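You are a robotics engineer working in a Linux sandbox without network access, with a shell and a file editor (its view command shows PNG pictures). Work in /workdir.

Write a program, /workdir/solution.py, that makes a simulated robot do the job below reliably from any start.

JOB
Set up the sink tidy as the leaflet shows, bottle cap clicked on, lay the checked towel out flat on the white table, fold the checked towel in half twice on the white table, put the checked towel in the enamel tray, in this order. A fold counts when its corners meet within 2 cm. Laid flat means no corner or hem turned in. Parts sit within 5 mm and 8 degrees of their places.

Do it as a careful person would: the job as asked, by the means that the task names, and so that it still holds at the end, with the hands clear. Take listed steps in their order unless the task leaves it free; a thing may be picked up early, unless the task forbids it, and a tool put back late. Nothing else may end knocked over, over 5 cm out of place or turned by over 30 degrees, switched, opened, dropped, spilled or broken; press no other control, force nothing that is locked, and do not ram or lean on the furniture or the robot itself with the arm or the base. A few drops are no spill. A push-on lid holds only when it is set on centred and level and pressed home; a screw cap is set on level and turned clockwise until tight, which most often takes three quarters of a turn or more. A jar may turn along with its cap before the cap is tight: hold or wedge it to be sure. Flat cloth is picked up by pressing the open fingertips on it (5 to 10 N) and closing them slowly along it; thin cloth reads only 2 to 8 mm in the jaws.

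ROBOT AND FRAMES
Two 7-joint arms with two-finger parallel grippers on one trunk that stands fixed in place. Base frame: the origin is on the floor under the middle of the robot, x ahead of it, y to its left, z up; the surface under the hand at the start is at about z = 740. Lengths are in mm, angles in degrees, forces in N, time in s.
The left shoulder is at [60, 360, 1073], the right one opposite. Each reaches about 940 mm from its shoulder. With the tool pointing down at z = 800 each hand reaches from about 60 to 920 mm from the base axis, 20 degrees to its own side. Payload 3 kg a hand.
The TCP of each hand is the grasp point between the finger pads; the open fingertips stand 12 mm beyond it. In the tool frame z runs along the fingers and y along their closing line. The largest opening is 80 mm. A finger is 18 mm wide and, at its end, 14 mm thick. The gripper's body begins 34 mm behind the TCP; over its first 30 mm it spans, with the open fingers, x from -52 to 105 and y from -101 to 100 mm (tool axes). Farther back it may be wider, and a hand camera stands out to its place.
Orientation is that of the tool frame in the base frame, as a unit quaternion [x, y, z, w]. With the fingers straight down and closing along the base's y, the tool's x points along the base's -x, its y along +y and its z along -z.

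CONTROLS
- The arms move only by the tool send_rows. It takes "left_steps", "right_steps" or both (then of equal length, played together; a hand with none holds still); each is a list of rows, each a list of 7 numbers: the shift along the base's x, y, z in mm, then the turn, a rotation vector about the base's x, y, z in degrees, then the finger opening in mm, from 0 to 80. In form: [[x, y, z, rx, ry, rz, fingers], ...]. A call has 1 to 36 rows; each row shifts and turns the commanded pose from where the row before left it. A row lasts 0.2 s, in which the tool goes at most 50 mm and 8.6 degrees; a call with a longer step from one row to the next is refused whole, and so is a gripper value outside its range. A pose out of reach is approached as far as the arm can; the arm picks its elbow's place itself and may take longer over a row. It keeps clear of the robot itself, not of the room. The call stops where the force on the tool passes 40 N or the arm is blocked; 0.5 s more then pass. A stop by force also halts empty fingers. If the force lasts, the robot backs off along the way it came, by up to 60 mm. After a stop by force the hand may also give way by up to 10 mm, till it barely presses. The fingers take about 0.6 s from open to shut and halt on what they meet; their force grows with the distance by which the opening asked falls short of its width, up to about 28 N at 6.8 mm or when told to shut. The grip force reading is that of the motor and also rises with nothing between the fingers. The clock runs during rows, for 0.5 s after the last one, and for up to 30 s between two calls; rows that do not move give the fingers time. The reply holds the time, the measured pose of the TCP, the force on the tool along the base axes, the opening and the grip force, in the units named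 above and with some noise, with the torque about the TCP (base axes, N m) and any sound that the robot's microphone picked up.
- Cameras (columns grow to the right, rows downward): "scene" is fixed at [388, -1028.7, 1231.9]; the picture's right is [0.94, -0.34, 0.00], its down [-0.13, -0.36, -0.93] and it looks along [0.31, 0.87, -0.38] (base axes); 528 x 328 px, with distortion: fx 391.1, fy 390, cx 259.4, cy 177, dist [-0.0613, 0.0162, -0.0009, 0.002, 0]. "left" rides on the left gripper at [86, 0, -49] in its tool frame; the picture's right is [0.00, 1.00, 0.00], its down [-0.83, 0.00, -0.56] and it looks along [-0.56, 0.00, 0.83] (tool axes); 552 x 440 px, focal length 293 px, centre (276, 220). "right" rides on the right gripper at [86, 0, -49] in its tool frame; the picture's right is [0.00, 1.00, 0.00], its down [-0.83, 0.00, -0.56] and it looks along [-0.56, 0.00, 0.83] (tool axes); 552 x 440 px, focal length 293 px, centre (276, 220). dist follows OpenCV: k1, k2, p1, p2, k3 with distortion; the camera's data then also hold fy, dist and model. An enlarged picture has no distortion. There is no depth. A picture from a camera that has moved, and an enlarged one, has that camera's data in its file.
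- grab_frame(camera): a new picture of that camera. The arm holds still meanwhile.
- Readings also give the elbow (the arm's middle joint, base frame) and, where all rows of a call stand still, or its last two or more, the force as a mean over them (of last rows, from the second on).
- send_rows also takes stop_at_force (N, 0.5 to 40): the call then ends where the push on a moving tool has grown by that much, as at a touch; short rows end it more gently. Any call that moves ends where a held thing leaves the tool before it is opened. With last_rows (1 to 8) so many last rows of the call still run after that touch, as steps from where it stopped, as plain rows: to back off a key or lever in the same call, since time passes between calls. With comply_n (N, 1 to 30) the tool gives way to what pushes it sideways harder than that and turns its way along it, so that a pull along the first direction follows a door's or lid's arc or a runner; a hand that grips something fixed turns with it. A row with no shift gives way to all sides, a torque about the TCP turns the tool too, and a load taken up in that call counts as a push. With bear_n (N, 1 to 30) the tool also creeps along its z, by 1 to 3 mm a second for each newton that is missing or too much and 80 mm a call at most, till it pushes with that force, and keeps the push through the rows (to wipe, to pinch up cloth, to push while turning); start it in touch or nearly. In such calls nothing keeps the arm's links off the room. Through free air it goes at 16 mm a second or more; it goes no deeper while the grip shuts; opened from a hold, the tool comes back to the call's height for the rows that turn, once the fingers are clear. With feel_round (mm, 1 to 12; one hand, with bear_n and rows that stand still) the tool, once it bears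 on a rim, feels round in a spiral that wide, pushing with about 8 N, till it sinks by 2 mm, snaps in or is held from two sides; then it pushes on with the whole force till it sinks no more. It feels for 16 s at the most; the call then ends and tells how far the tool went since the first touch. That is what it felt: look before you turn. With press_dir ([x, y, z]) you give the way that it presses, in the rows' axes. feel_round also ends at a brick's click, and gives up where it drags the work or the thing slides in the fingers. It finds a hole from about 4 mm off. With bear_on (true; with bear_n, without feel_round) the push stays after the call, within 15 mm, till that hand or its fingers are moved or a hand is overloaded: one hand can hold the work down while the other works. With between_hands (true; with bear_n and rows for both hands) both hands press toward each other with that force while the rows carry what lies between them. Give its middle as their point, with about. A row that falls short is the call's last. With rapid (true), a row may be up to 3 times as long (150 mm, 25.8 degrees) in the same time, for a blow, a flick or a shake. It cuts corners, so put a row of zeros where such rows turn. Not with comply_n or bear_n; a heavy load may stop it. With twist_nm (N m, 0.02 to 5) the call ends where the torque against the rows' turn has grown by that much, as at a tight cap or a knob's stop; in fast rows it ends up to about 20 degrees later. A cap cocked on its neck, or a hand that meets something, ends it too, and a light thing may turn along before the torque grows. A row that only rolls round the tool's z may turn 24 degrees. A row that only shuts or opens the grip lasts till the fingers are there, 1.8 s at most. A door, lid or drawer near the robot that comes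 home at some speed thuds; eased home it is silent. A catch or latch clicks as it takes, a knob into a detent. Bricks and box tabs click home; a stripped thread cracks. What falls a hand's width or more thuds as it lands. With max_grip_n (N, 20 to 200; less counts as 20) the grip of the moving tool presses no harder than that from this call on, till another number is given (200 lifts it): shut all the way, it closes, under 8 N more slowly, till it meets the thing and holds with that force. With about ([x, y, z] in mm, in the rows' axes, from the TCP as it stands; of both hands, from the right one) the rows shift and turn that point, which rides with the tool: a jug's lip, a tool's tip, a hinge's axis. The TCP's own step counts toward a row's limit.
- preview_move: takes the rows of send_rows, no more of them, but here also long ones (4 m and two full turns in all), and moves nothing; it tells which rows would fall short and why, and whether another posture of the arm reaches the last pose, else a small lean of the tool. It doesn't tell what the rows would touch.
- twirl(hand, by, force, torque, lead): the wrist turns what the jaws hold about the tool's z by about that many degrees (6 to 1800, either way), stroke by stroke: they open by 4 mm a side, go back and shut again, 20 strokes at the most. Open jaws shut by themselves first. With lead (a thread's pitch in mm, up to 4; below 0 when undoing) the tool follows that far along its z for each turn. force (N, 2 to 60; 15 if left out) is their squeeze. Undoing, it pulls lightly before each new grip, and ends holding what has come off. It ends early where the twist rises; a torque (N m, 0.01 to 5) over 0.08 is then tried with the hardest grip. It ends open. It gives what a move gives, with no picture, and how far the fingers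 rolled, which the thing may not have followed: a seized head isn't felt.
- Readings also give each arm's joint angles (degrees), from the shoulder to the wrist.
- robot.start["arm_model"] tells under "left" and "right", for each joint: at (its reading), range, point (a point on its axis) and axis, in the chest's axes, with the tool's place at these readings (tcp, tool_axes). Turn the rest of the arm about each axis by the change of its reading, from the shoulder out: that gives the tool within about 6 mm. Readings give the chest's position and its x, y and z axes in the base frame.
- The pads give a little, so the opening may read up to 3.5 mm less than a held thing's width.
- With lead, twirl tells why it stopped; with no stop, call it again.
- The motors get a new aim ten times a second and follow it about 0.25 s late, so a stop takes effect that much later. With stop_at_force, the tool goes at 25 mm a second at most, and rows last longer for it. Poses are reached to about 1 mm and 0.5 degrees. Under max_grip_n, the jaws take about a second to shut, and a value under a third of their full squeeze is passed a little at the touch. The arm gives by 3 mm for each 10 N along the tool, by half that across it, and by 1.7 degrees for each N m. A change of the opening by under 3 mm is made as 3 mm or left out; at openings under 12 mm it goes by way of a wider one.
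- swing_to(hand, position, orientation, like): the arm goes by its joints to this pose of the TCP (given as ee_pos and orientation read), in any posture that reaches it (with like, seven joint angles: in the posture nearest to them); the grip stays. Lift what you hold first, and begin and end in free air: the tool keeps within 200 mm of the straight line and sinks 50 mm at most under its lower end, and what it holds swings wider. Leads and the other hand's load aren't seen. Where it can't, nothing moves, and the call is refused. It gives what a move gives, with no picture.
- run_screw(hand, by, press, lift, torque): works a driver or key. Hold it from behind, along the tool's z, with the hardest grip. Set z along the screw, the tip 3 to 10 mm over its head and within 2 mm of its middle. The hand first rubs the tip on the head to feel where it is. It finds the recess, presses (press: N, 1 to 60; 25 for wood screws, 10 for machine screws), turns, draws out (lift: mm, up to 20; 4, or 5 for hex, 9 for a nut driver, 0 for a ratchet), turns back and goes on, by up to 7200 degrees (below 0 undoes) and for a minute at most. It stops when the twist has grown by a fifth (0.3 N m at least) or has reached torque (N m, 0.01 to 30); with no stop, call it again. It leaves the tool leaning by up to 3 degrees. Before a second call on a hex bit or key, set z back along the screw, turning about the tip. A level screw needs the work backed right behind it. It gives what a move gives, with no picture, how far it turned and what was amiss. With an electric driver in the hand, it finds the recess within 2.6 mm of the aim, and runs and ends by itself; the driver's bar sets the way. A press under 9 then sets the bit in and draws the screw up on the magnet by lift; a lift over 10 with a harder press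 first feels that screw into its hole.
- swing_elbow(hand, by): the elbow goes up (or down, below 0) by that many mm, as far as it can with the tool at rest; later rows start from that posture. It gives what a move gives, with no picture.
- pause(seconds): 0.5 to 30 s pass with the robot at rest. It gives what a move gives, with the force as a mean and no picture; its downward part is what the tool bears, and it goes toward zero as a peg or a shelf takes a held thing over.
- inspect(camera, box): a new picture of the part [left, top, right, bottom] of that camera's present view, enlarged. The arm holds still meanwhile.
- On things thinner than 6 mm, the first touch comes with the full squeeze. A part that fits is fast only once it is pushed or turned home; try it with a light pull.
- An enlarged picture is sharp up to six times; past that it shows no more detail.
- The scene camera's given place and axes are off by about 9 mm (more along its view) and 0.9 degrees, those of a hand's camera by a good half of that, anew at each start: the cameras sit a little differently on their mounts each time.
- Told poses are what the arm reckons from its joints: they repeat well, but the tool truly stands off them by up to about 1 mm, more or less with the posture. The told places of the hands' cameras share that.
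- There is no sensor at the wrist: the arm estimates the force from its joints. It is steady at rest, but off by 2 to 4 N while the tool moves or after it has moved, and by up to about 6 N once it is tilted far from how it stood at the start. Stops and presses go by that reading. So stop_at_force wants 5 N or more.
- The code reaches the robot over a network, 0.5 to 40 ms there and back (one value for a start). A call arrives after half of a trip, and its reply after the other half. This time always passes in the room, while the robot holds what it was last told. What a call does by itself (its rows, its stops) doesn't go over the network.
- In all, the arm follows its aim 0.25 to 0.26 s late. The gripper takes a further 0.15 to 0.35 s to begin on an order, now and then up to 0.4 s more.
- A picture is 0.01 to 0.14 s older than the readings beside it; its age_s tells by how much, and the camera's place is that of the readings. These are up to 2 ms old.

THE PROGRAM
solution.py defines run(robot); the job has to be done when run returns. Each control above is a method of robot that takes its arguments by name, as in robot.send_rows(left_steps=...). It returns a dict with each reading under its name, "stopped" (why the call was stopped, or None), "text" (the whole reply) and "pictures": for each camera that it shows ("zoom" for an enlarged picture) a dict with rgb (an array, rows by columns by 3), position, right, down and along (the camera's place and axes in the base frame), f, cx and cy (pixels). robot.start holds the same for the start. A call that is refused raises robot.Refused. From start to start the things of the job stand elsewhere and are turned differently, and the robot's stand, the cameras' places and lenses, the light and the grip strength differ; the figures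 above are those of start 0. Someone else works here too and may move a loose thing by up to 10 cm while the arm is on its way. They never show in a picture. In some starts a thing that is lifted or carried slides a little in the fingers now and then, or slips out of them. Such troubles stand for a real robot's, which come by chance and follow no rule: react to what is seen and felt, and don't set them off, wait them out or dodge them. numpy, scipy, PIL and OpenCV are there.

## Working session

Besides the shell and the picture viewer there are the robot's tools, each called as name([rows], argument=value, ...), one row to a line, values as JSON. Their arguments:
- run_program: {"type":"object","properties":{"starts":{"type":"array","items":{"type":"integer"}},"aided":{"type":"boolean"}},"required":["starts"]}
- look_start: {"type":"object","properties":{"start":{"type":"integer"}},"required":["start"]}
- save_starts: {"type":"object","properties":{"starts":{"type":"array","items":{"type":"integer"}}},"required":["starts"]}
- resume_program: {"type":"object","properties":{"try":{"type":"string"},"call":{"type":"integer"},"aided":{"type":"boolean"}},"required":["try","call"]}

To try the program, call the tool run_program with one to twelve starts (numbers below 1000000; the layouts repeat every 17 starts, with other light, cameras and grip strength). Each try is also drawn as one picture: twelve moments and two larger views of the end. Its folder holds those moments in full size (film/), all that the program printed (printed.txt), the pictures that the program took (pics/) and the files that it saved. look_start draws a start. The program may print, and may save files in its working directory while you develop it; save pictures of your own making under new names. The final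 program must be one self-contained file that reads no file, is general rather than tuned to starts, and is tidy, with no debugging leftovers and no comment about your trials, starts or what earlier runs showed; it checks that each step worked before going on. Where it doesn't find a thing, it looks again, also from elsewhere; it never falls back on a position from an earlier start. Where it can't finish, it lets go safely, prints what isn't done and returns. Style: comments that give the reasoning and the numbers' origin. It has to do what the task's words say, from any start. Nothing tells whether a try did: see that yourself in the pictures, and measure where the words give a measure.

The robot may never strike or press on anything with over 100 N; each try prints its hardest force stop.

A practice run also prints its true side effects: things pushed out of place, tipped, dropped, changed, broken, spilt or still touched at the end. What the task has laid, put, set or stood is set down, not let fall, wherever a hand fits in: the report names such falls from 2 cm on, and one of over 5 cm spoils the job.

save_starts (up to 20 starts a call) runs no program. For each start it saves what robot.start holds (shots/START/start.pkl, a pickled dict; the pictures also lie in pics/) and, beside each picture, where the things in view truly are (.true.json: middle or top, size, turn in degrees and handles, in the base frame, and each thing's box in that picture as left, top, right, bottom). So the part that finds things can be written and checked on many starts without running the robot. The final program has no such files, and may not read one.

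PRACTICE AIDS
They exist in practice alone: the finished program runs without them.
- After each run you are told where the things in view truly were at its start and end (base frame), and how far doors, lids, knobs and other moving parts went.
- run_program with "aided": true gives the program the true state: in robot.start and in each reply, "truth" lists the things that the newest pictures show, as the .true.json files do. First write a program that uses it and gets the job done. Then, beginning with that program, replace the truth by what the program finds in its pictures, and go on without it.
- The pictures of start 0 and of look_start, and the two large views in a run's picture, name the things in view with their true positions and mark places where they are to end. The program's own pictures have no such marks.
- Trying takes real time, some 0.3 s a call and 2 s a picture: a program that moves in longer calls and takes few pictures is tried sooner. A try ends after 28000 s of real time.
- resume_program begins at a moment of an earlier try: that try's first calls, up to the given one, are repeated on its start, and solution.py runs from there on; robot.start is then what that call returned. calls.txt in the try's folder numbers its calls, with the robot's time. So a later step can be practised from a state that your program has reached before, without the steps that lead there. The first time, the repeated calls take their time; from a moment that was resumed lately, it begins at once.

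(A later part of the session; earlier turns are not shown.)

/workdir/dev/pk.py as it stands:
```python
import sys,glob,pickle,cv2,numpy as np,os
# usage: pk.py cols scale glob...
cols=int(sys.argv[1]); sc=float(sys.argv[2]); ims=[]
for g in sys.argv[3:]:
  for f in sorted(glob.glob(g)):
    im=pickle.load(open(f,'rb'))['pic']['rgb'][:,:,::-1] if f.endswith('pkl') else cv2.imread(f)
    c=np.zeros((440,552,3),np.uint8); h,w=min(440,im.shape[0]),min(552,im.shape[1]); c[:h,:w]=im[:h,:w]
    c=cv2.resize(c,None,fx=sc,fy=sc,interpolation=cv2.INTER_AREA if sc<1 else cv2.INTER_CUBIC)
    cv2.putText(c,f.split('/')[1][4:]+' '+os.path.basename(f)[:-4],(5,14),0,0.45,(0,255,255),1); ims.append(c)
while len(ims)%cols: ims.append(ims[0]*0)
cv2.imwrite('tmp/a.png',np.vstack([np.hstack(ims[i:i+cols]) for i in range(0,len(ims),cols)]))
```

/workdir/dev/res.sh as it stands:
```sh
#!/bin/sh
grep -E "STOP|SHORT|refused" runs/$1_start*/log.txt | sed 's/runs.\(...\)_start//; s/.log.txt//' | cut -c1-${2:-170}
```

```bash
cd /workdir && sed -n '/DROPPED/,/GAVE UP/p' runs/070_start96/log.txt | cut -c1-170 | grep -v "trim\|preview" | head -80; grep -h "top \|lag" runs/070_start*/log.txt | tr -s ' \n' ' '; dev/res.sh 070 2>&1 | cut -c1-170 | head -40
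```

```text
  DROPPED brush
   confirm tidy [0.2, 0.1, 0.0] 0.89 0.66
    brush 1.18 [528, -432, 759, 80, 33, 31] 1.14 [526, -433, 760, 83, 33, 34] 1.14 [528, -432, 759, 138, -15, 42]
    brush 0.90 [530, -431, 762, 31, 33, -1] 0.90 [528, -432, 759, 62, 40, 20] 0.19 [591, -379, 779, 316, -1, 57]
   err brush [-1.7, -0.0, 0.0] rest [33.31998241 31.25849647] true 45
  stand brush [528.0, -432.0, 759.0, 80.0, 33.0, 31.0] [581.0, -398.0, 823.0, 182.0, 20.0, 0.0] [484.0, -176.0, 818.0, 182.0, 20.0, 0.0] 98
[428] gripped: r p=[580.3, -398.0, 823.1] F=[3.1, -0.7, 1.0] w=30.4
    off [-0.4  0.2 -0.2]
[432] carried: r p=[484.5, -176.2, 833.9] F=[2.0, -1.7, -1.3] w=30.4
   lowered [ 1.2  0.7 -1.6]
    brush 1.59 [454, -186, 763, 124, 0, 95] 1.59 [454, -186, 763, 124, 0, 95] 1.53 [454, -186, 764, 165, 81, 131]
    brush 1.54 [454, -186, 763, 124, 0, 95] 1.48 [454, -186, 763, 125, 11, 95] 1.47 [454, -186, 763, 122, -24, 96]
   err brush [-0.9, -0.2, 0.0] rest [ 0. 95.] true 96
  stand brush [454.0, -186.0, 763.0, 124.0, 0.0, 95.0] [509.0, -150.0, 757.0, 214.0, -20.0, 0.0] [484.0, -176.0, 806.0, 214.0, 75.0, 0.0] 108
  stand brush [454.0, -186.0, 763.0, 124.0, 0.0, 95.0] [509.0, -150.0, 757.0, 34.0, 0.0, 0.0] [484.0, -176.0, 757.0, 34.0, 0.0, 0.0] 108
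[499] gripped: r p=[508.6, -150.1, 756.5] F=[-0.2, -0.4, 1.1] w=17.0
    off [-0.3 -0.6 -0.7]
[500] carried: r p=[484.0, -176.6, 773.1] F=[-0.3, -0.6, -0.7] w=17.0
   lowered [ 0.7 -0.5 -0.3]
    brush 1.58 [430, -210, 764, 123, 0, 95] 1.52 [430, -210, 763, 124, 6, 94] 1.51 [430, -210, 764, 124, 11, 95]
    brush 1.54 [430, -210, 763, 123, 0, 95] 1.43 [430, -210, 763, 123, 0, 95] 1.42 [430, -210, 763, 123, -1, 95]
   err brush [-1.0, -0.5, 0.0] rest [ 0. 95.] true 96
  stand brush [430.0, -210.0, 763.0, 123.0, 0.0, 95.0] [485.0, -174.0, 757.0, 213.0, -20.0, 0.0] [484.0, -176.0, 806.0, 213.0, 75.0, 0.0] 110
  stand brush [430.0, -210.0, 763.0, 123.0, 0.0, 95.0] [485.0, -174.0, 757.0, 33.0, 0.0, 0.0] [484.0, -176.0, 757.0, 33.0, 0.0, 0.0] 110
[568] gripped: r p=[485.2, -173.7, 756.9] F=[-0.1, -0.6, 0.8] w=16.6
    off [ 0.3  0.3 -0.5]
[570] carried: r p=[484.7, -176.2, 772.8] F=[-1.4, -0.7, -0.9] w=16.6
   lowered [ 0.5  0.4 -0.2]
    brush 1.57 [433, -214, 764, 124, 0, 95] 1.52 [434, -214, 763, 125, 7, 95] 1.51 [434, -214, 764, 125, 6, 95]
    brush 1.52 [434, -214, 763, 124, 0, 95] 1.46 [434, -214, 764, 125, 13, 96] 1.46 [434, -214, 764, 122, -21, 96]
   err brush [-0.5, -0.7, 0.0] rest [ 0. 95.] true 96
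  stand brush [434.0, -214.0, 763.0, 124.0, 0.0, 95.0] [488.0, -177.0, 757.0, 214.0, -20.0, 0.0] [484.0, -176.0, 806.0, 214.0, 75.0, 0.0] 110
  stand brush [434.0, -214.0, 763.0, 124.0, 0.0, 95.0] [488.0, -177.0, 757.0, 34.0, 0.0, 0.0] [484.0, -176.0, 757.0, 34.0, 0.0, 0.0] 110
[634] gripped: r p=[488.8, -176.9, 756.4] F=[-1.0, -1.8, 1.0] w=16.6
    off [ 0.5  0.1 -0.9]
[636] carried: r p=[484.4, -176.5, 772.4] F=[0.9, -0.3, 0.9] w=16.6
   lowered [ 0.4  0.2 -1.1]
    brush 1.63 [425, -201, 764, 121, 0, 95] 1.63 [425, -201, 764, 121, 0, 95] 1.56 [425, -201, 764, 126, 46, 97]
    brush 1.51 [425, -201, 763, 121, 0, 95] 1.48 [425, -201, 763, 122, 11, 95] 1.47 [425, -201, 763, 122, 12, 95]
   err brush [-0.6, -0.5, 0.0] rest [ 0. 95.] true 96
  stand brush [425.0, -201.0, 763.0, 121.0, 0.0, 95.0] [482.0, -168.0, 757.0, 211.0, -20.0, 0.0] [484.0, -176.0, 806.0, 211.0, 75.0, 0.0] 110
  stand brush [425.0, -201.0, 763.0, 121.0, 0.0, 95.0] [482.0, -168.0, 757.0, 31.0, 0.0, 0.0] [484.0, -176.0, 757.0, 31.0, 0.0, 0.0] 110
[700] gripped: r p=[480.7, -167.7, 757.6] F=[1.1, -1.4, 1.1] w=17.0
    off [-1.  -0.1  0.5]
[702] carried: r p=[484.0, -176.7, 772.8] F=[-1.1, -0.7, 0.1] w=17.0
   lowered [-0.3 -0.5  0.1]
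    brush 1.60 [429, -211, 764, 121, 0, 95] 1.60 [429, -211, 764, 121, 0, 95] 1.53 [429, -211, 763, 122, 9, 94]
    brush 1.52 [429, -211, 763, 121, 0, 95] 1.47 [429, -211, 763, 122, 13, 95] 1.47 [429, -211, 763, 127, 48, 98]
   err brush [-0.7, -0.6, 0.0] rest [ 0. 95.] true 96
  stand brush [429.0, -211.0, 763.0, 121.0, 0.0, 95.0] [486.0, -177.0, 757.0, 211.0, -20.0, 0.0] [484.0, -176.0, 806.0, 211.0, 75.0, 0.0] 110
  stand brush [429.0, -211.0, 763.0, 121.0, 0.0, 95.0] [486.0, -177.0, 757.0, 31.0, 0.0, 0.0] [484.0, -176.0, 757.0, 31.0, 0.0, 0.0] 110
[768] gripped: r p=[485.2, -176.9, 757.7] F=[-0.4, -1.8, 2.1] w=16.6
    off [-0.4 -0.3  0.4]
[769] carried: r p=[485.1, -176.7, 773.4] F=[-0.2, -1.3, 1.4] w=16.6
   lowered [0.  0.1 0.5]
    brush 1.61 [430, -210, 764, 121, 0, 95] 1.60 [430, -210, 764, 121, 0, 95] 1.54 [430, -210, 763, 122, 7, 95]
    brush 1.53 [431, -210, 763, 121, 0, 95] 1.49 [431, -210, 764, 122, 10, 95] 1.48 [431, -210, 764, 122, 11, 95]
   err brush [-0.4, -0.1, 0.0] rest [ 0. 95.] true 96
  stand brush [431.0, -210.0, 763.0, 121.0, 0.0, 95.0] [487.0, -176.0, 758.0, 211.0, -20.0, 0.0] [484.0, -176.0, 806.0, 211.0, 75.0, 0.0] 110
  stand brush [431.0, -210.0, 763.0, 121.0, 0.0, 95.0] [487.0, -176.0, 758.0, 31.0, 0.0, 0.0] [484.0, -176.0, 757.0, 31.0, 0.0, 0.0] 110
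[834] gripped: r p=[486.4, -176.1, 756.3] F=[1.0, -1.2, 4.0] w=16.6
    off [-0.4 -0.  -1.3]
[836] carried: r p=[484.0, -176.5, 772.2] F=[0.5, -0.4, -0.3] w=16.6
   lowered [-0.4  0.  -0.8]
    brush 1.58 [430, -211, 763, 122, 0, 95] 1.58 [430, -211, 763, 122, 0, 95] 1.53 [430, -211, 764, 127, 45, 98]
    brush 1.57 [430, -211, 763, 121, 0, 95] 1.50 [430, -211, 763, 122, 10, 95] 1.48 [430, -211, 763, 123, 16, 95]
   err brush [-0.8, -0.5, 0.0] rest [ 0. 95.] true 96
  stand brush [430.0, -211.0, 763.0, 121.0, 0.0, 95.0] [486.0, -176.0, 757.0, 211.0, -20.0, 0.0] [484.0, -176.0, 806.0, 211.0, 75.0, 0.0] 110
  stand brush [430.0, -211.0, 763.0, 121.0, 0.0, 95.0] [486.0, -176.0, 757.0, 31.0, 0.0, 0.0] [484.0, -176.0, 757.0, 31.0, 0.0, 0.0] 110
[903] gripped: r p=[486.5, -177.1, 756.7] F=[-1.3, -0.7, 0.7] w=16.6
    off [ 0.2 -0.6 -0.7]
[904] carried: r p=[484.7, -176.5, 772.7] F=[1.6, -0.5, -1.4] w=16.6
   lowered [ 1.   0.2 -0.7]
    brush 1.60 [428, -204, 764, 120, 0, 95] 1.55 [428, -204, 764, 126, 45, 98] 1.52 [428, -204, 764, 127, 51, 98]
    brush 1.56 [428, -204, 763, 120, 0, 95] 1.49 [429, -204, 763, 121, 11, 95] 0.52 [541, -339, 750, 268, 0, 0]
   err brush [-1.0, -0.2, 0.0] rest [ 0. 95.] true 96
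  stand brush [428.0, -204.0, 763.0, 120.0, 0.0, 95.0] [485.0, -171.0, 758.0, 210.0, -20.0, 0.0] [484.0, -176.0, 806.0, 210.0, 75.0, 0.0] 110
  stand brush [428.0, -204.0, 763.0, 120.0, 0.0, 95.0] [485.0, -171.0, 758.0, 30.0, 0.0, 0.0] [484.0, -176.0, 757.0, 30.0, 0.0, 0.0] 110
[972] gripped: r p=[485.4, -171.5, 756.9] F=[-1.0, -1.1, 1.1] w=16.6
    off [ 0.1 -0.1 -0.7]
 lag 6.2 lag 24.4 top 2.6 lag 6.3 lag 1.9 lag 2.9 lag 7.0 lag 19.2 top 4.6 lag 15.3 lag 5.7 lag 20.1 top 2.5 lag 3.7 lag 6.6 lag 12.6 lag 4.0 lag 8.4 lag 18.2 top 2.4 lag 2.7 lag 2.2 lag 13.0 lag 23.7 top 2.4 lag 2.9 lag 7.0 lag 16.9 top 2.6 lag 2.2 lag 13.3 top 2.6 lag 1.0 lag 15.5 top 2.6 lag 4.0 lag 5.6 lag 15.6 top 2.6 lag 4.4 91:   SHORT [[235.0, 344.0, 950.0, -90.0, 0.0, 0.0], [235.0, -144.0, 950.0, 90.0, 12.0, 10.0]] ['left hand 9 (row 9: joint 2, 4 at its end (1 is at the shoulder); short b
91:   SHORT [[236.0, 344.0, 950.0, -90.0, -0.0, 0.0], [235.0, -144.0, 950.0, 90.0, 12.0, 10.0]] ['left hand 1 (row 1: joint 2, 4 at its end (1 is at the shoulder); short 
91:   SHORT [[236.0, 344.0, 950.0, -90.0, 0.0, 0.0], [235.0, -144.0, 950.0, 90.0, 12.0, 10.0]] ['left hand 1 (row 1: joint 2, 4 at its end (1 is at the shoulder); short b
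91:   SHORT [[236.0, 344.0, 950.0, -90.0, 0.0, 0.0], [235.0, -144.0, 950.0, 90.0, 12.0, 10.0]] ['left hand 1 (row 1: joint 2, 4 at its end (1 is at the shoulder); short b
91:   SHORT [[535.0, 344.0, 763.0, -90.0, 0.0, 0.0], [535.0, -144.0, 763.0, 90.0, 0.0, 0.0]] ['left hand 1 (row 1: joint 2, 4 at its end (1 is at the shoulder); short by 
92:   STOP stopped in row 5 (left hand): the held thing left the tool; the commanded pose is now the  [[473.0, 96.0, 790.0, 2.0, 0.0, 0.0]]
98:   STOP stopped in row 21 (right hand): the force on the tool passed its limit at 45 N (the readin [[417.0, -305.0, 924.0, 4.0, 12.0, -0.0]]
98:   STOP stopped in row 3 (left hand): the force on the tool passed its limit at 40 N (the readings [[294.0, 319.0, 760.0, -90.0, 4.0, -27.0], [286.0, -160.0, 758.0, 90
98:   STOP stopped in row 2 (left hand): the force on the tool passed its limit at 40 N (the readings [[464.0, 330.0, 754.0, -90.0, 0.0, -0.0]]
98:   SHORT [[234.0, 325.0, 950.0, -90.0, 0.0, -0.0], [234.0, -165.0, 950.0, 90.0, 15.0, 13.0]] ['left hand 9 (row 9: joint 2, 4 at its end (1 is at the shoulder); short 
98:   SHORT [[234.0, 325.0, 950.0, -90.0, 0.0, 0.0], [234.0, -165.0, 950.0, 90.0, 15.0, 13.0]] ['left hand 1 (row 1: joint 2, 4 at its end (1 is at the shoulder); short b
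98:   SHORT [[234.0, 325.0, 950.0, -90.0, -0.0, 0.0], [234.0, -165.0, 950.0, 90.0, 15.0, 13.0]] ['left hand 1 (row 1: joint 2, 4 at its end (1 is at the shoulder); short 
98:   SHORT [[234.0, 325.0, 950.0, -90.0, -0.0, 0.0], [234.0, -165.0, 950.0, 90.0, 15.0, 13.0]] ['left hand 1 (row 1: joint 2, 4 at its end (1 is at the shoulder); short 
98:   SHORT [[535.0, 325.0, 763.0, -90.0, 0.0, 0.0], [535.0, -165.0, 763.0, 90.0, 0.0, 0.0]] ['left hand 1 (row 1: joint 2, 4 at its end (1 is at the shoulder); short by 
99:   STOP stopped in row 5 (right hand): the held thing left the tool; the commanded pose is now the [[468.0, -468.0, 808.0, -2.0, -0.0, 0.0]]
```

```bash
cd /workdir && python3 dev/pk.py 3 1 'runs/070_start99/08[89]*' 'runs/070_start99/09[01358]*' 'runs/070_start99/10[15]*'; grep -n "SHORT\|STOP" runs/070_start91/log.txt runs/070_start98/log.txt | cut -c1-330 | head -14; grep -B3 -A6 "SHORT" runs/070_start91/log.txt | cut -c1-170 | tail -12; grep preview runs/070_start96/log.txt | sed -n 2,4p
```

```text
runs/070_start91/log.txt:249:   SHORT [[235.0, 344.0, 950.0, -90.0, 0.0, 0.0], [235.0, -144.0, 950.0, 90.0, 12.0, 10.0]] ['left hand 9 (row 9: joint 2, 4 at its end (1 is at the shoulder); short by 5.0 mm and 0.0 degrees)']
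runs/070_start91/log.txt:250:   SHORT [[236.0, 344.0, 950.0, -90.0, -0.0, 0.0], [235.0, -144.0, 950.0, 90.0, 12.0, 10.0]] ['left hand 1 (row 1: joint 2, 4 at its end (1 is at the shoulder); short by 15.0 mm and 0.0 degrees']
runs/070_start91/log.txt:251:   SHORT [[236.0, 344.0, 950.0, -90.0, 0.0, 0.0], [235.0, -144.0, 950.0, 90.0, 12.0, 10.0]] ['left hand 1 (row 1: joint 2, 4 at its end (1 is at the shoulder); short by 14.0 mm and 0.0 degrees']
runs/070_start91/log.txt:252:   SHORT [[236.0, 344.0, 950.0, -90.0, 0.0, 0.0], [235.0, -144.0, 950.0, 90.0, 12.0, 10.0]] ['left hand 1 (row 1: joint 2, 4 at its end (1 is at the shoulder); short by 19.0 mm and 1.0 degrees']
runs/070_start91/log.txt:253:   SHORT [[535.0, 344.0, 763.0, -90.0, 0.0, 0.0], [535.0, -144.0, 763.0, 90.0, 0.0, 0.0]] ['left hand 1 (row 1: joint 2, 4 at its end (1 is at the shoulder); short by 12.0 mm and 0.0 degrees']
runs/070_start98/log.txt:112:   STOP stopped in row 21 (right hand): the force on the tool passed its limit at 45 N (the readin [[417.0, -305.0, 924.0, 4.0, 12.0, -0.0]]
runs/070_start98/log.txt:185:   STOP stopped in row 3 (left hand): the force on the tool passed its limit at 40 N (the readings [[294.0, 319.0, 760.0, -90.0, 4.0, -27.0], [286.0, -160.0, 758.0, 90.0, 7.0, 8.0]]
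runs/070_start98/log.txt:194:   STOP stopped in row 2 (left hand): the force on the tool passed its limit at 40 N (the readings [[464.0, 330.0, 754.0, -90.0, 0.0, -0.0]]
runs/070_start98/log.txt:197:   SHORT [[234.0, 325.0, 950.0, -90.0, 0.0, -0.0], [234.0, -165.0, 950.0, 90.0, 15.0, 13.0]] ['left hand 9 (row 9: joint 2, 4 at its end (1 is at the shoulder); short by 6.0 mm and 0.0 degrees)']
runs/070_start98/log.txt:198:   SHORT [[234.0, 325.0, 950.0, -90.0, 0.0, 0.0], [234.0, -165.0, 950.0, 90.0, 15.0, 13.0]] ['left hand 1 (row 1: joint 2, 4 at its end (1 is at the shoulder); short by 17.0 mm and 0.0 degrees']
runs/070_start98/log.txt:199:   SHORT [[234.0, 325.0, 950.0, -90.0, -0.0, 0.0], [234.0, -165.0, 950.0, 90.0, 15.0, 13.0]] ['left hand 1 (row 1: joint 2, 4 at its end (1 is at the shoulder); short by 17.0 mm and 0.0 degrees']
runs/070_start98/log.txt:200:   SHORT [[234.0, 325.0, 950.0, -90.0, -0.0, 0.0], [234.0, -165.0, 950.0, 90.0, 15.0, 13.0]] ['left hand 1 (row 1: joint 2, 4 at its end (1 is at the shoulder); short by 17.0 mm and 0.0 degrees']
runs/070_start98/log.txt:201:   SHORT [[535.0, 325.0, 763.0, -90.0, 0.0, 0.0], [535.0, -165.0, 763.0, 90.0, 0.0, 0.0]] ['left hand 1 (row 1: joint 2, 4 at its end (1 is at the shoulder); short by 14.0 mm and 0.0 degrees']
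   held [2.4, 2.5]
   SHORT [[235.0, 344.0, 950.0, -90.0, 0.0, 0.0], [235.0, -144.0, 950.0, 90.0, 12.0, 10.0]] ['left hand 9 (row 9: joint 2, 4 at its end (1 is at the shoulder); short by 5
   SHORT [[236.0, 344.0, 950.0, -90.0, -0.0, 0.0], [235.0, -144.0, 950.0, 90.0, 12.0, 10.0]] ['left hand 1 (row 1: joint 2, 4 at its end (1 is at the shoulder); short by 
   SHORT [[236.0, 344.0, 950.0, -90.0, 0.0, 0.0], [235.0, -144.0, 950.0, 90.0, 12.0, 10.0]] ['left hand 1 (row 1: joint 2, 4 at its end (1 is at the shoulder); short by 1
   SHORT [[236.0, 344.0, 950.0, -90.0, 0.0, 0.0], [235.0, -144.0, 950.0, 90.0, 12.0, 10.0]] ['left hand 1 (row 1: joint 2, 4 at its end (1 is at the shoulder); short by 1
   SHORT [[535.0, 344.0, 763.0, -90.0, 0.0, 0.0], [535.0, -144.0, 763.0, 90.0, 0.0, 0.0]] ['left hand 1 (row 1: joint 2, 4 at its end (1 is at the shoulder); short by 12.
  [1097] towel fold_first [[380, -169, 743], [382, -164, 741], [384, 353, 741], [378, 349, 741]] 758.0 0.52 sides [6, 517, 7, 518] spread 522 w 80.0 80.0
   cloth 91312 49 True [184. 535.] 0 [[380, -170], [555, -163], [552, 366], [381, 346]]
   size 1 [ 7. 20.]
   strip [ 464.01340812 -163.16280354] -0.1 517.0009689913381
   bear 10 [[4.1], [6.8], [9.7]] [749.1]
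   rel [7.9, 3.6, 3.7] slack 3 aside 2 opened [[41, 504, 21], [21, 500, 29]]
   preview 7 every row is in reach
   preview 8 right hand would fall short: row 6, 7, 8 (row 6: joint 2, 5 at its end (1 is at the shoulder); short by 9.0 mm and 15.0 degrees; another posture of the arm reaches the last pose)
   preview 10 every row is in reach
```

View /workdir/tmp/a.png

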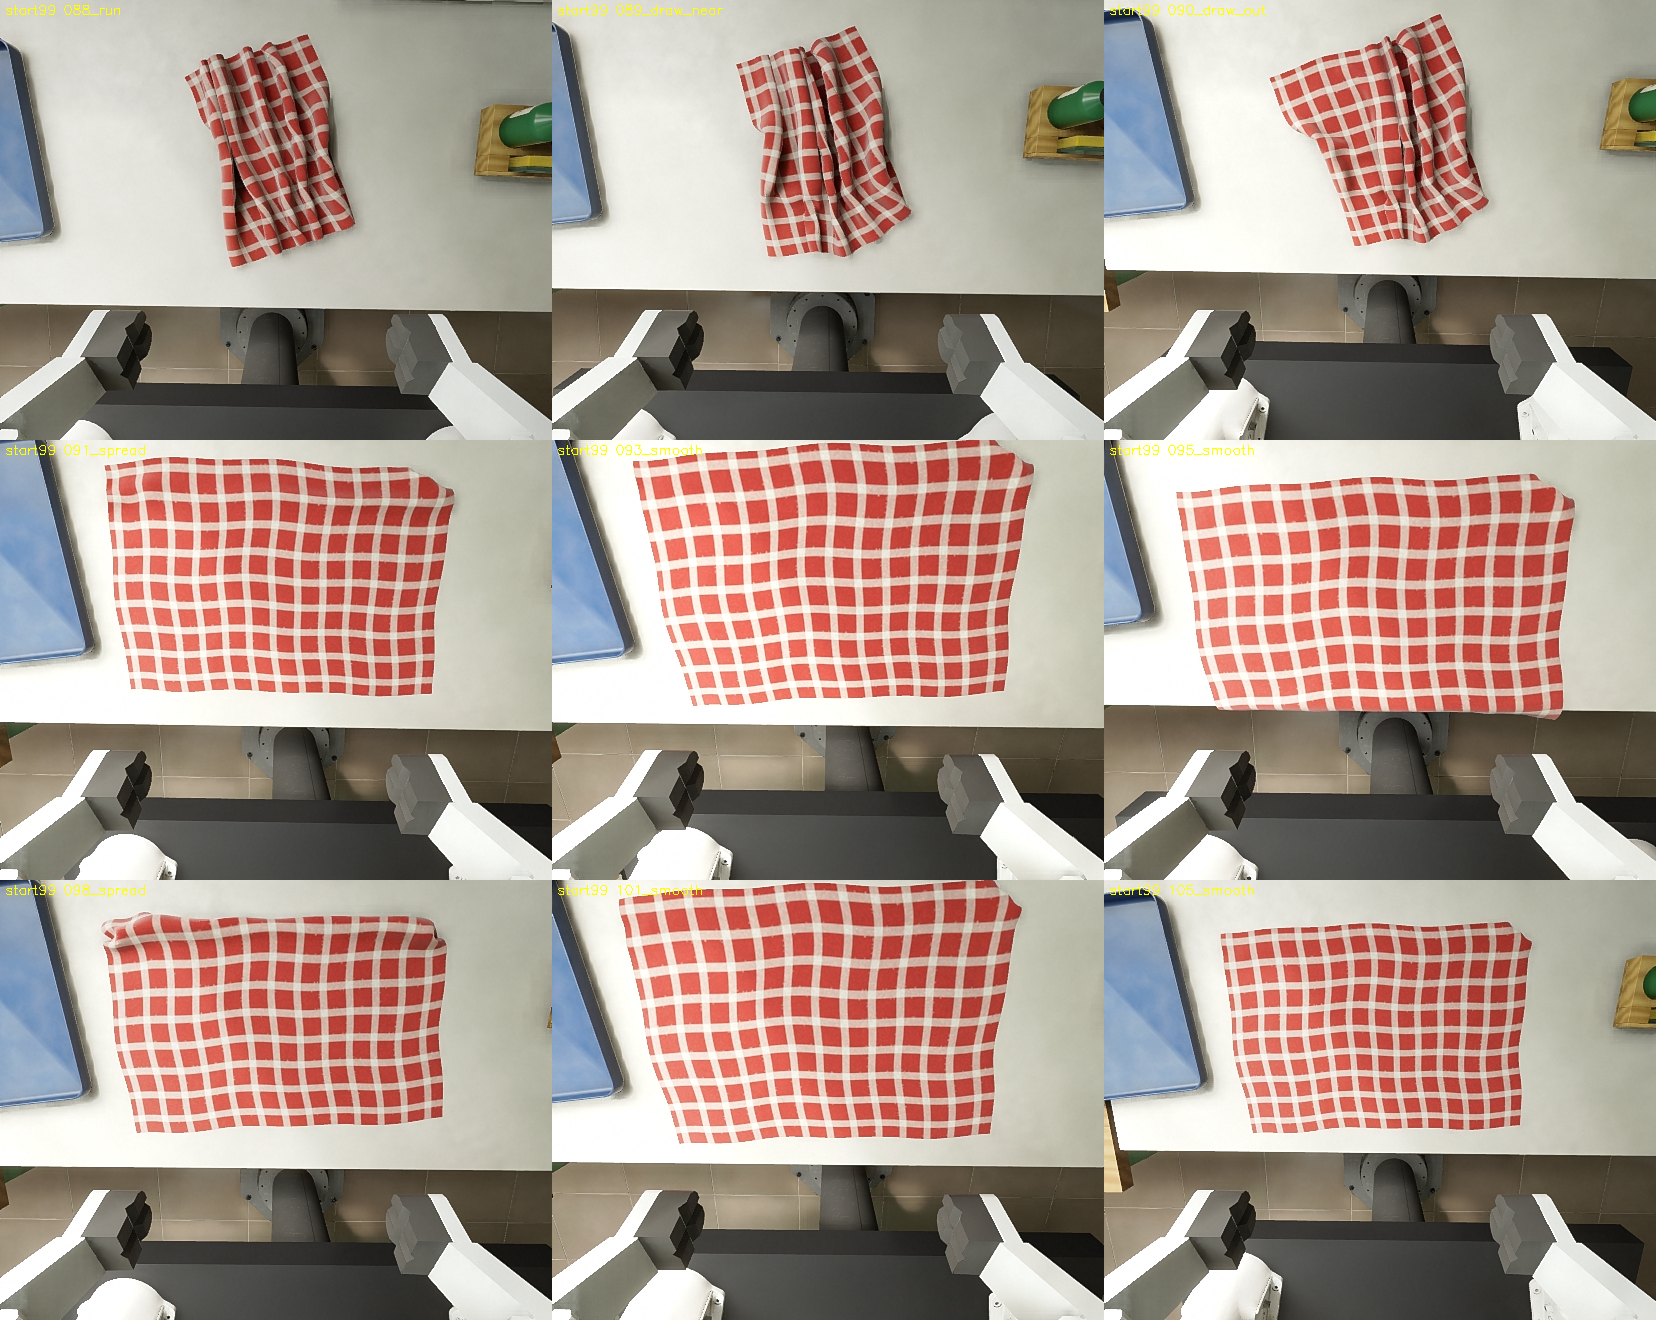

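```bash
cd /workdir && sed -n 104,116p runs/070_start98/log.txt | cut -c1-170; sed -n 183,196p runs/070_start98/log.txt | cut -c1-200; echo; for d in runs/05[1-5]_start* runs/065* runs/070*; do n=$(grep -c "stretch" $d/log.txt); m=$(grep -c "flat?" $d/log.txt); [ "$n" -gt 1 ] && echo "$d spreads $n: $(grep 'flat?' $d/log.txt | cut -c9-60 | tr '\n' ';' | cut -c1-330)"; done; grep -n "def leaned" -A22 src/d_plan.py; grep -n "def may_tip" -A12 src/d_plan.py
```

```text
   confirm bottle [-0.1, -0.0, 0.0] 0.9 0.65
   label 108.0 1.64 108.0
  plan bottle [ 0. 10. 12.  0.] [ 0. 10. 12.  0.] 14.8 14.7
   confirm bottle [0.1, 0.6, 0.0] 0.89 0.55
   err bottle [-0.3, 0.1, 0.0]
   trim [-0.3  0.4 -0.  -0.1] [-0.3  0.3 -0.1 -0.1]
[531] gripped: r p=[417.7, -129.8, 852.7] F=[3.0, -1.3, 1.5] w=21.5
    off [-0.   0.1  0.7]
   STOP stopped in row 21 (right hand): the force on the tool passed its limit at 45 N (the readin [[417.0, -305.0, 924.0, 4.0, 12.0, -0.0]]
[536] carried: r p=[417.3, -305.4, 923.9] F=[1.5, -0.7, 2.8] w=21.5
  DROPPED bottle
   confirm tidy [-0.0, -0.3, 0.0] 0.95 0.72
    bottle 1.45 [378, -264, 765, 160, 0, 90] 1.33 [378, -264, 766, 159, 74, 90] 0.48 [415, -166, 737, 352, -28, 65]
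   cloth 168974 90 True [345. 523.] -1 [[321, -181], [651, -169], [637, 325], [328, 325]]
   bear 4.5 [[18.0, 12.2]] [758.8, 752.9]
   STOP stopped in row 3 (left hand): the force on the tool passed its limit at 40 N (the readings [[294.0, 319.0, 760.0, -90.0, 4.0, -27.0], [286.0, -160.0, 758.0, 90.0, 7.0, 8.0]]
  [870] towel smooth [[246, -181, 688], [545, -175, 741], [549, 333, 741], [252, 327, 690]] 751.0 0.9 sides [304, 508, 301, 508] spread 599 w 80.0 80.0
   cloth 149953 84 True [308. 526.] -2 [[268, -181], [546, -174], [550, 330], [276, 333]]
   bear 4.5 [[6.8, 3.5]] [752.9, 752.9]
  [892] towel smooth [[285, -181, 741], [640, -179, 741], [638, 338, 741], [287, 330, 741]] 745.0 1.0 sides [355, 517, 351, 511] spread 628 w 80.0 80.0
   cloth 181757 96 True [363. 525.] -1 [[288, -179], [639, -178], [638, 335], [292, 328]]
   flat? [351.0, 513.0, 346.0, 507.0] 96 181757
   size 1 [186.  10.]
   flat? [351.0, 513.0, 346.0, 507.0] 96 181757
   STOP stopped in row 2 (left hand): the force on the tool passed its limit at 40 N (the readings [[464.0, 330.0, 754.0, -90.0, 0.0, -0.0]]
   bear 9 [[3.0, 8.5], [3.0, 9.6], [2.8, 0.5], [0.7, 2.4]] [753.3, 750.5]
   held [2.9, 3.2]

runs/053_start43 spreads 3:  [349.0, 515.0, 351.0, 473.0] 91 174483; [350.0, 516.0, 352.0, 468.0] 90 173970; [346.0, 515.0, 350.0, 474.0] 91 174460; [348.0, 515.0, 350.0, 474.0] 90 173807; [350.0, 514.0, 348.0, 509.0] 96 181048;
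runs/055_start65 spreads 5:  [348.0, 509.0, 347.0, 507.0] 76 180882; [347.0, 510.0, 346.0, 505.0] 79 180415; [349.0, 512.0, 346.0, 507.0] 76 181138; [349.0, 512.0, 347.0, 506.0] 74 181132; [345.0, 510.0, 347.0, 508.0] 79 181116; [348.0, 512.0, 347.0, 506.0] 71 181061; [350.0, 512.0, 345.0, 507.0] 72 180768; [350.0, 512.0, 347.0, 507.0] 77 181075; [348.0, 5
runs/065_start88 spreads 3:  [281.0, 514.0, 269.0, 510.0] 71 144557; [280.0, 512.0, 272.0, 508.0] 72 144476; [347.0, 510.0, 348.0, 509.0] 96 180422; [347.0, 510.0, 348.0, 509.0] 96 180422;
runs/070_start100 spreads 2:  [351.0, 512.0, 353.0, 484.0] 96 177520; [350.0, 511.0, 351.0, 485.0] 96 177916; [348.0, 512.0, 346.0, 508.0] 96 181330; [348.0, 512.0, 346.0, 508.0] 96 181330;
runs/070_start99 spreads 4:  [316.0, 516.0, 346.0, 509.0] 96 179682; [316.0, 515.0, 346.0, 509.0] 96 179033; [320.0, 517.0, 344.0, 510.0] 96 180275; [319.0, 516.0, 344.0, 508.0] 96 179908; [320.0, 516.0, 343.0, 507.0] 96 179873; [319.0, 517.0, 344.0, 508.0] 96 179603; [319.0, 513.0, 345.0, 510.0] 96 180450; [317.0, 516.0, 345.0, 509.0] 96 180377;
41:def leaned(hand, at):
42-    """The pose, with the fingers tipped toward or away from the shoulder as far as reaching it takes."""
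43-    turn = heading(bearing(at[:2] - SHOULDER[hand]) - at[3])
44-    for lean in sorted(range(-40, 41, 4), key=abs):
45-        tipped = at + np.r_[0, 0, 0, 0, -lean * turn[0], lean * turn[1]]
46-        if in_reach(hand, tipped):
47-            return tipped
48-    return at
49-
50-
51-def viewpoint(hand, target, distance, yaw, pitches, things):
52-    """A pose whose camera has the target in the middle of the part of its picture that is above the fingers."""
53-    sight = CAMERA_AT + distance * CAMERA_AXES @ unit(np.array([0, -0.22, 1]))
54-    for pitch in pitches:
55-        at = pose((0, 0), 0, yaw, pitch)
56-        at[:3] = target - attitude(at).apply(sight)
57-        if in_reach(hand, at, 20) and clearance(at, hand_points(80), things)[0] > 18:
58-            return at
59-    return None
60-
61-
62-def overlook(hand, corners, yaw):
63-    """The pose in reach whose camera is nearest to the corners and has them all in its picture, above the fingers."""
36:def may_tip(hand, at):
37-    """Whether a strongly pitched hand reaches. With the wrist far outward the forearm would dip to the table."""
38-    return in_reach(hand, at, 20) and at[4] * np.cos(np.radians(at[3] - bearing(at[:2] - SHOULDER[hand]))) < 42
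39-
40-
41-def leaned(hand, at):
42-    """The pose, with the fingers tipped toward or away from the shoulder as far as reaching it takes."""
43-    turn = heading(bearing(at[:2] - SHOULDER[hand]) - at[3])
44-    for lean in sorted(range(-40, 41, 4), key=abs):
45-        tipped = at + np.r_[0, 0, 0, 0, -lean * turn[0], lean * turn[1]]
46-        if in_reach(hand, tipped):
47-            return tipped
48-    return atgrep: runs/051_start17/log.txt: No such file or directory
grep: runs/051_start17/log.txt: No such file or directory
bash: [: : integer expected
grep: runs/051_start18/log.txt: No such file or directory
grep: runs/051_start18/log.txt: No such file or directory
bash: [: : integer expected
grep: runs/051_start19/log.txt: No such file or directory
grep: runs/051_start19/log.txt: No such file or directory
bash: [: : integer expected
grep: runs/051_start20/log.txt: No such file or directory
grep: runs/051_start20/log.txt: No such file or directory
bash: [: : integer expected
grep: runs/051_start21/log.txt: No such file or directory
grep: runs/051_start21/log.txt: No such file or directory
bash: [: : integer expected
grep: runs/051_start22/log.txt: No such file or directory
grep: runs/051_start22/log.txt: No such file or directory
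bash: [: : integer expected
grep: runs/051_start23/log.txt: No such file or directory
grep: runs/051_start23/log.txt: No such file or directory
bash: [: : integer expected
grep: runs/051_start24/log.txt: No such file or directory
grep: runs/051_start24/log.txt: No such file or directory
bash: [: : integer expected
grep: runs/051_start25/log.txt: No such file or directory
grep: runs/051_start25/log.txt: No such file or directory
bash: [: : integer expected
grep: runs/051_start26/log.txt: No such file or directory
grep: runs/051_start26/log.txt: No such file or directory
bash: [: : integer expected
grep: runs/051_start27/log.txt: No such file or directory
grep: runs/051_start27/log.txt: No such file or directory
bash: [: : integer expected
grep: runs/051_start28/log.txt: No such file or directory
grep: runs/051_start28/log.txt: No such file or directory
bash: [: : integer expected
```

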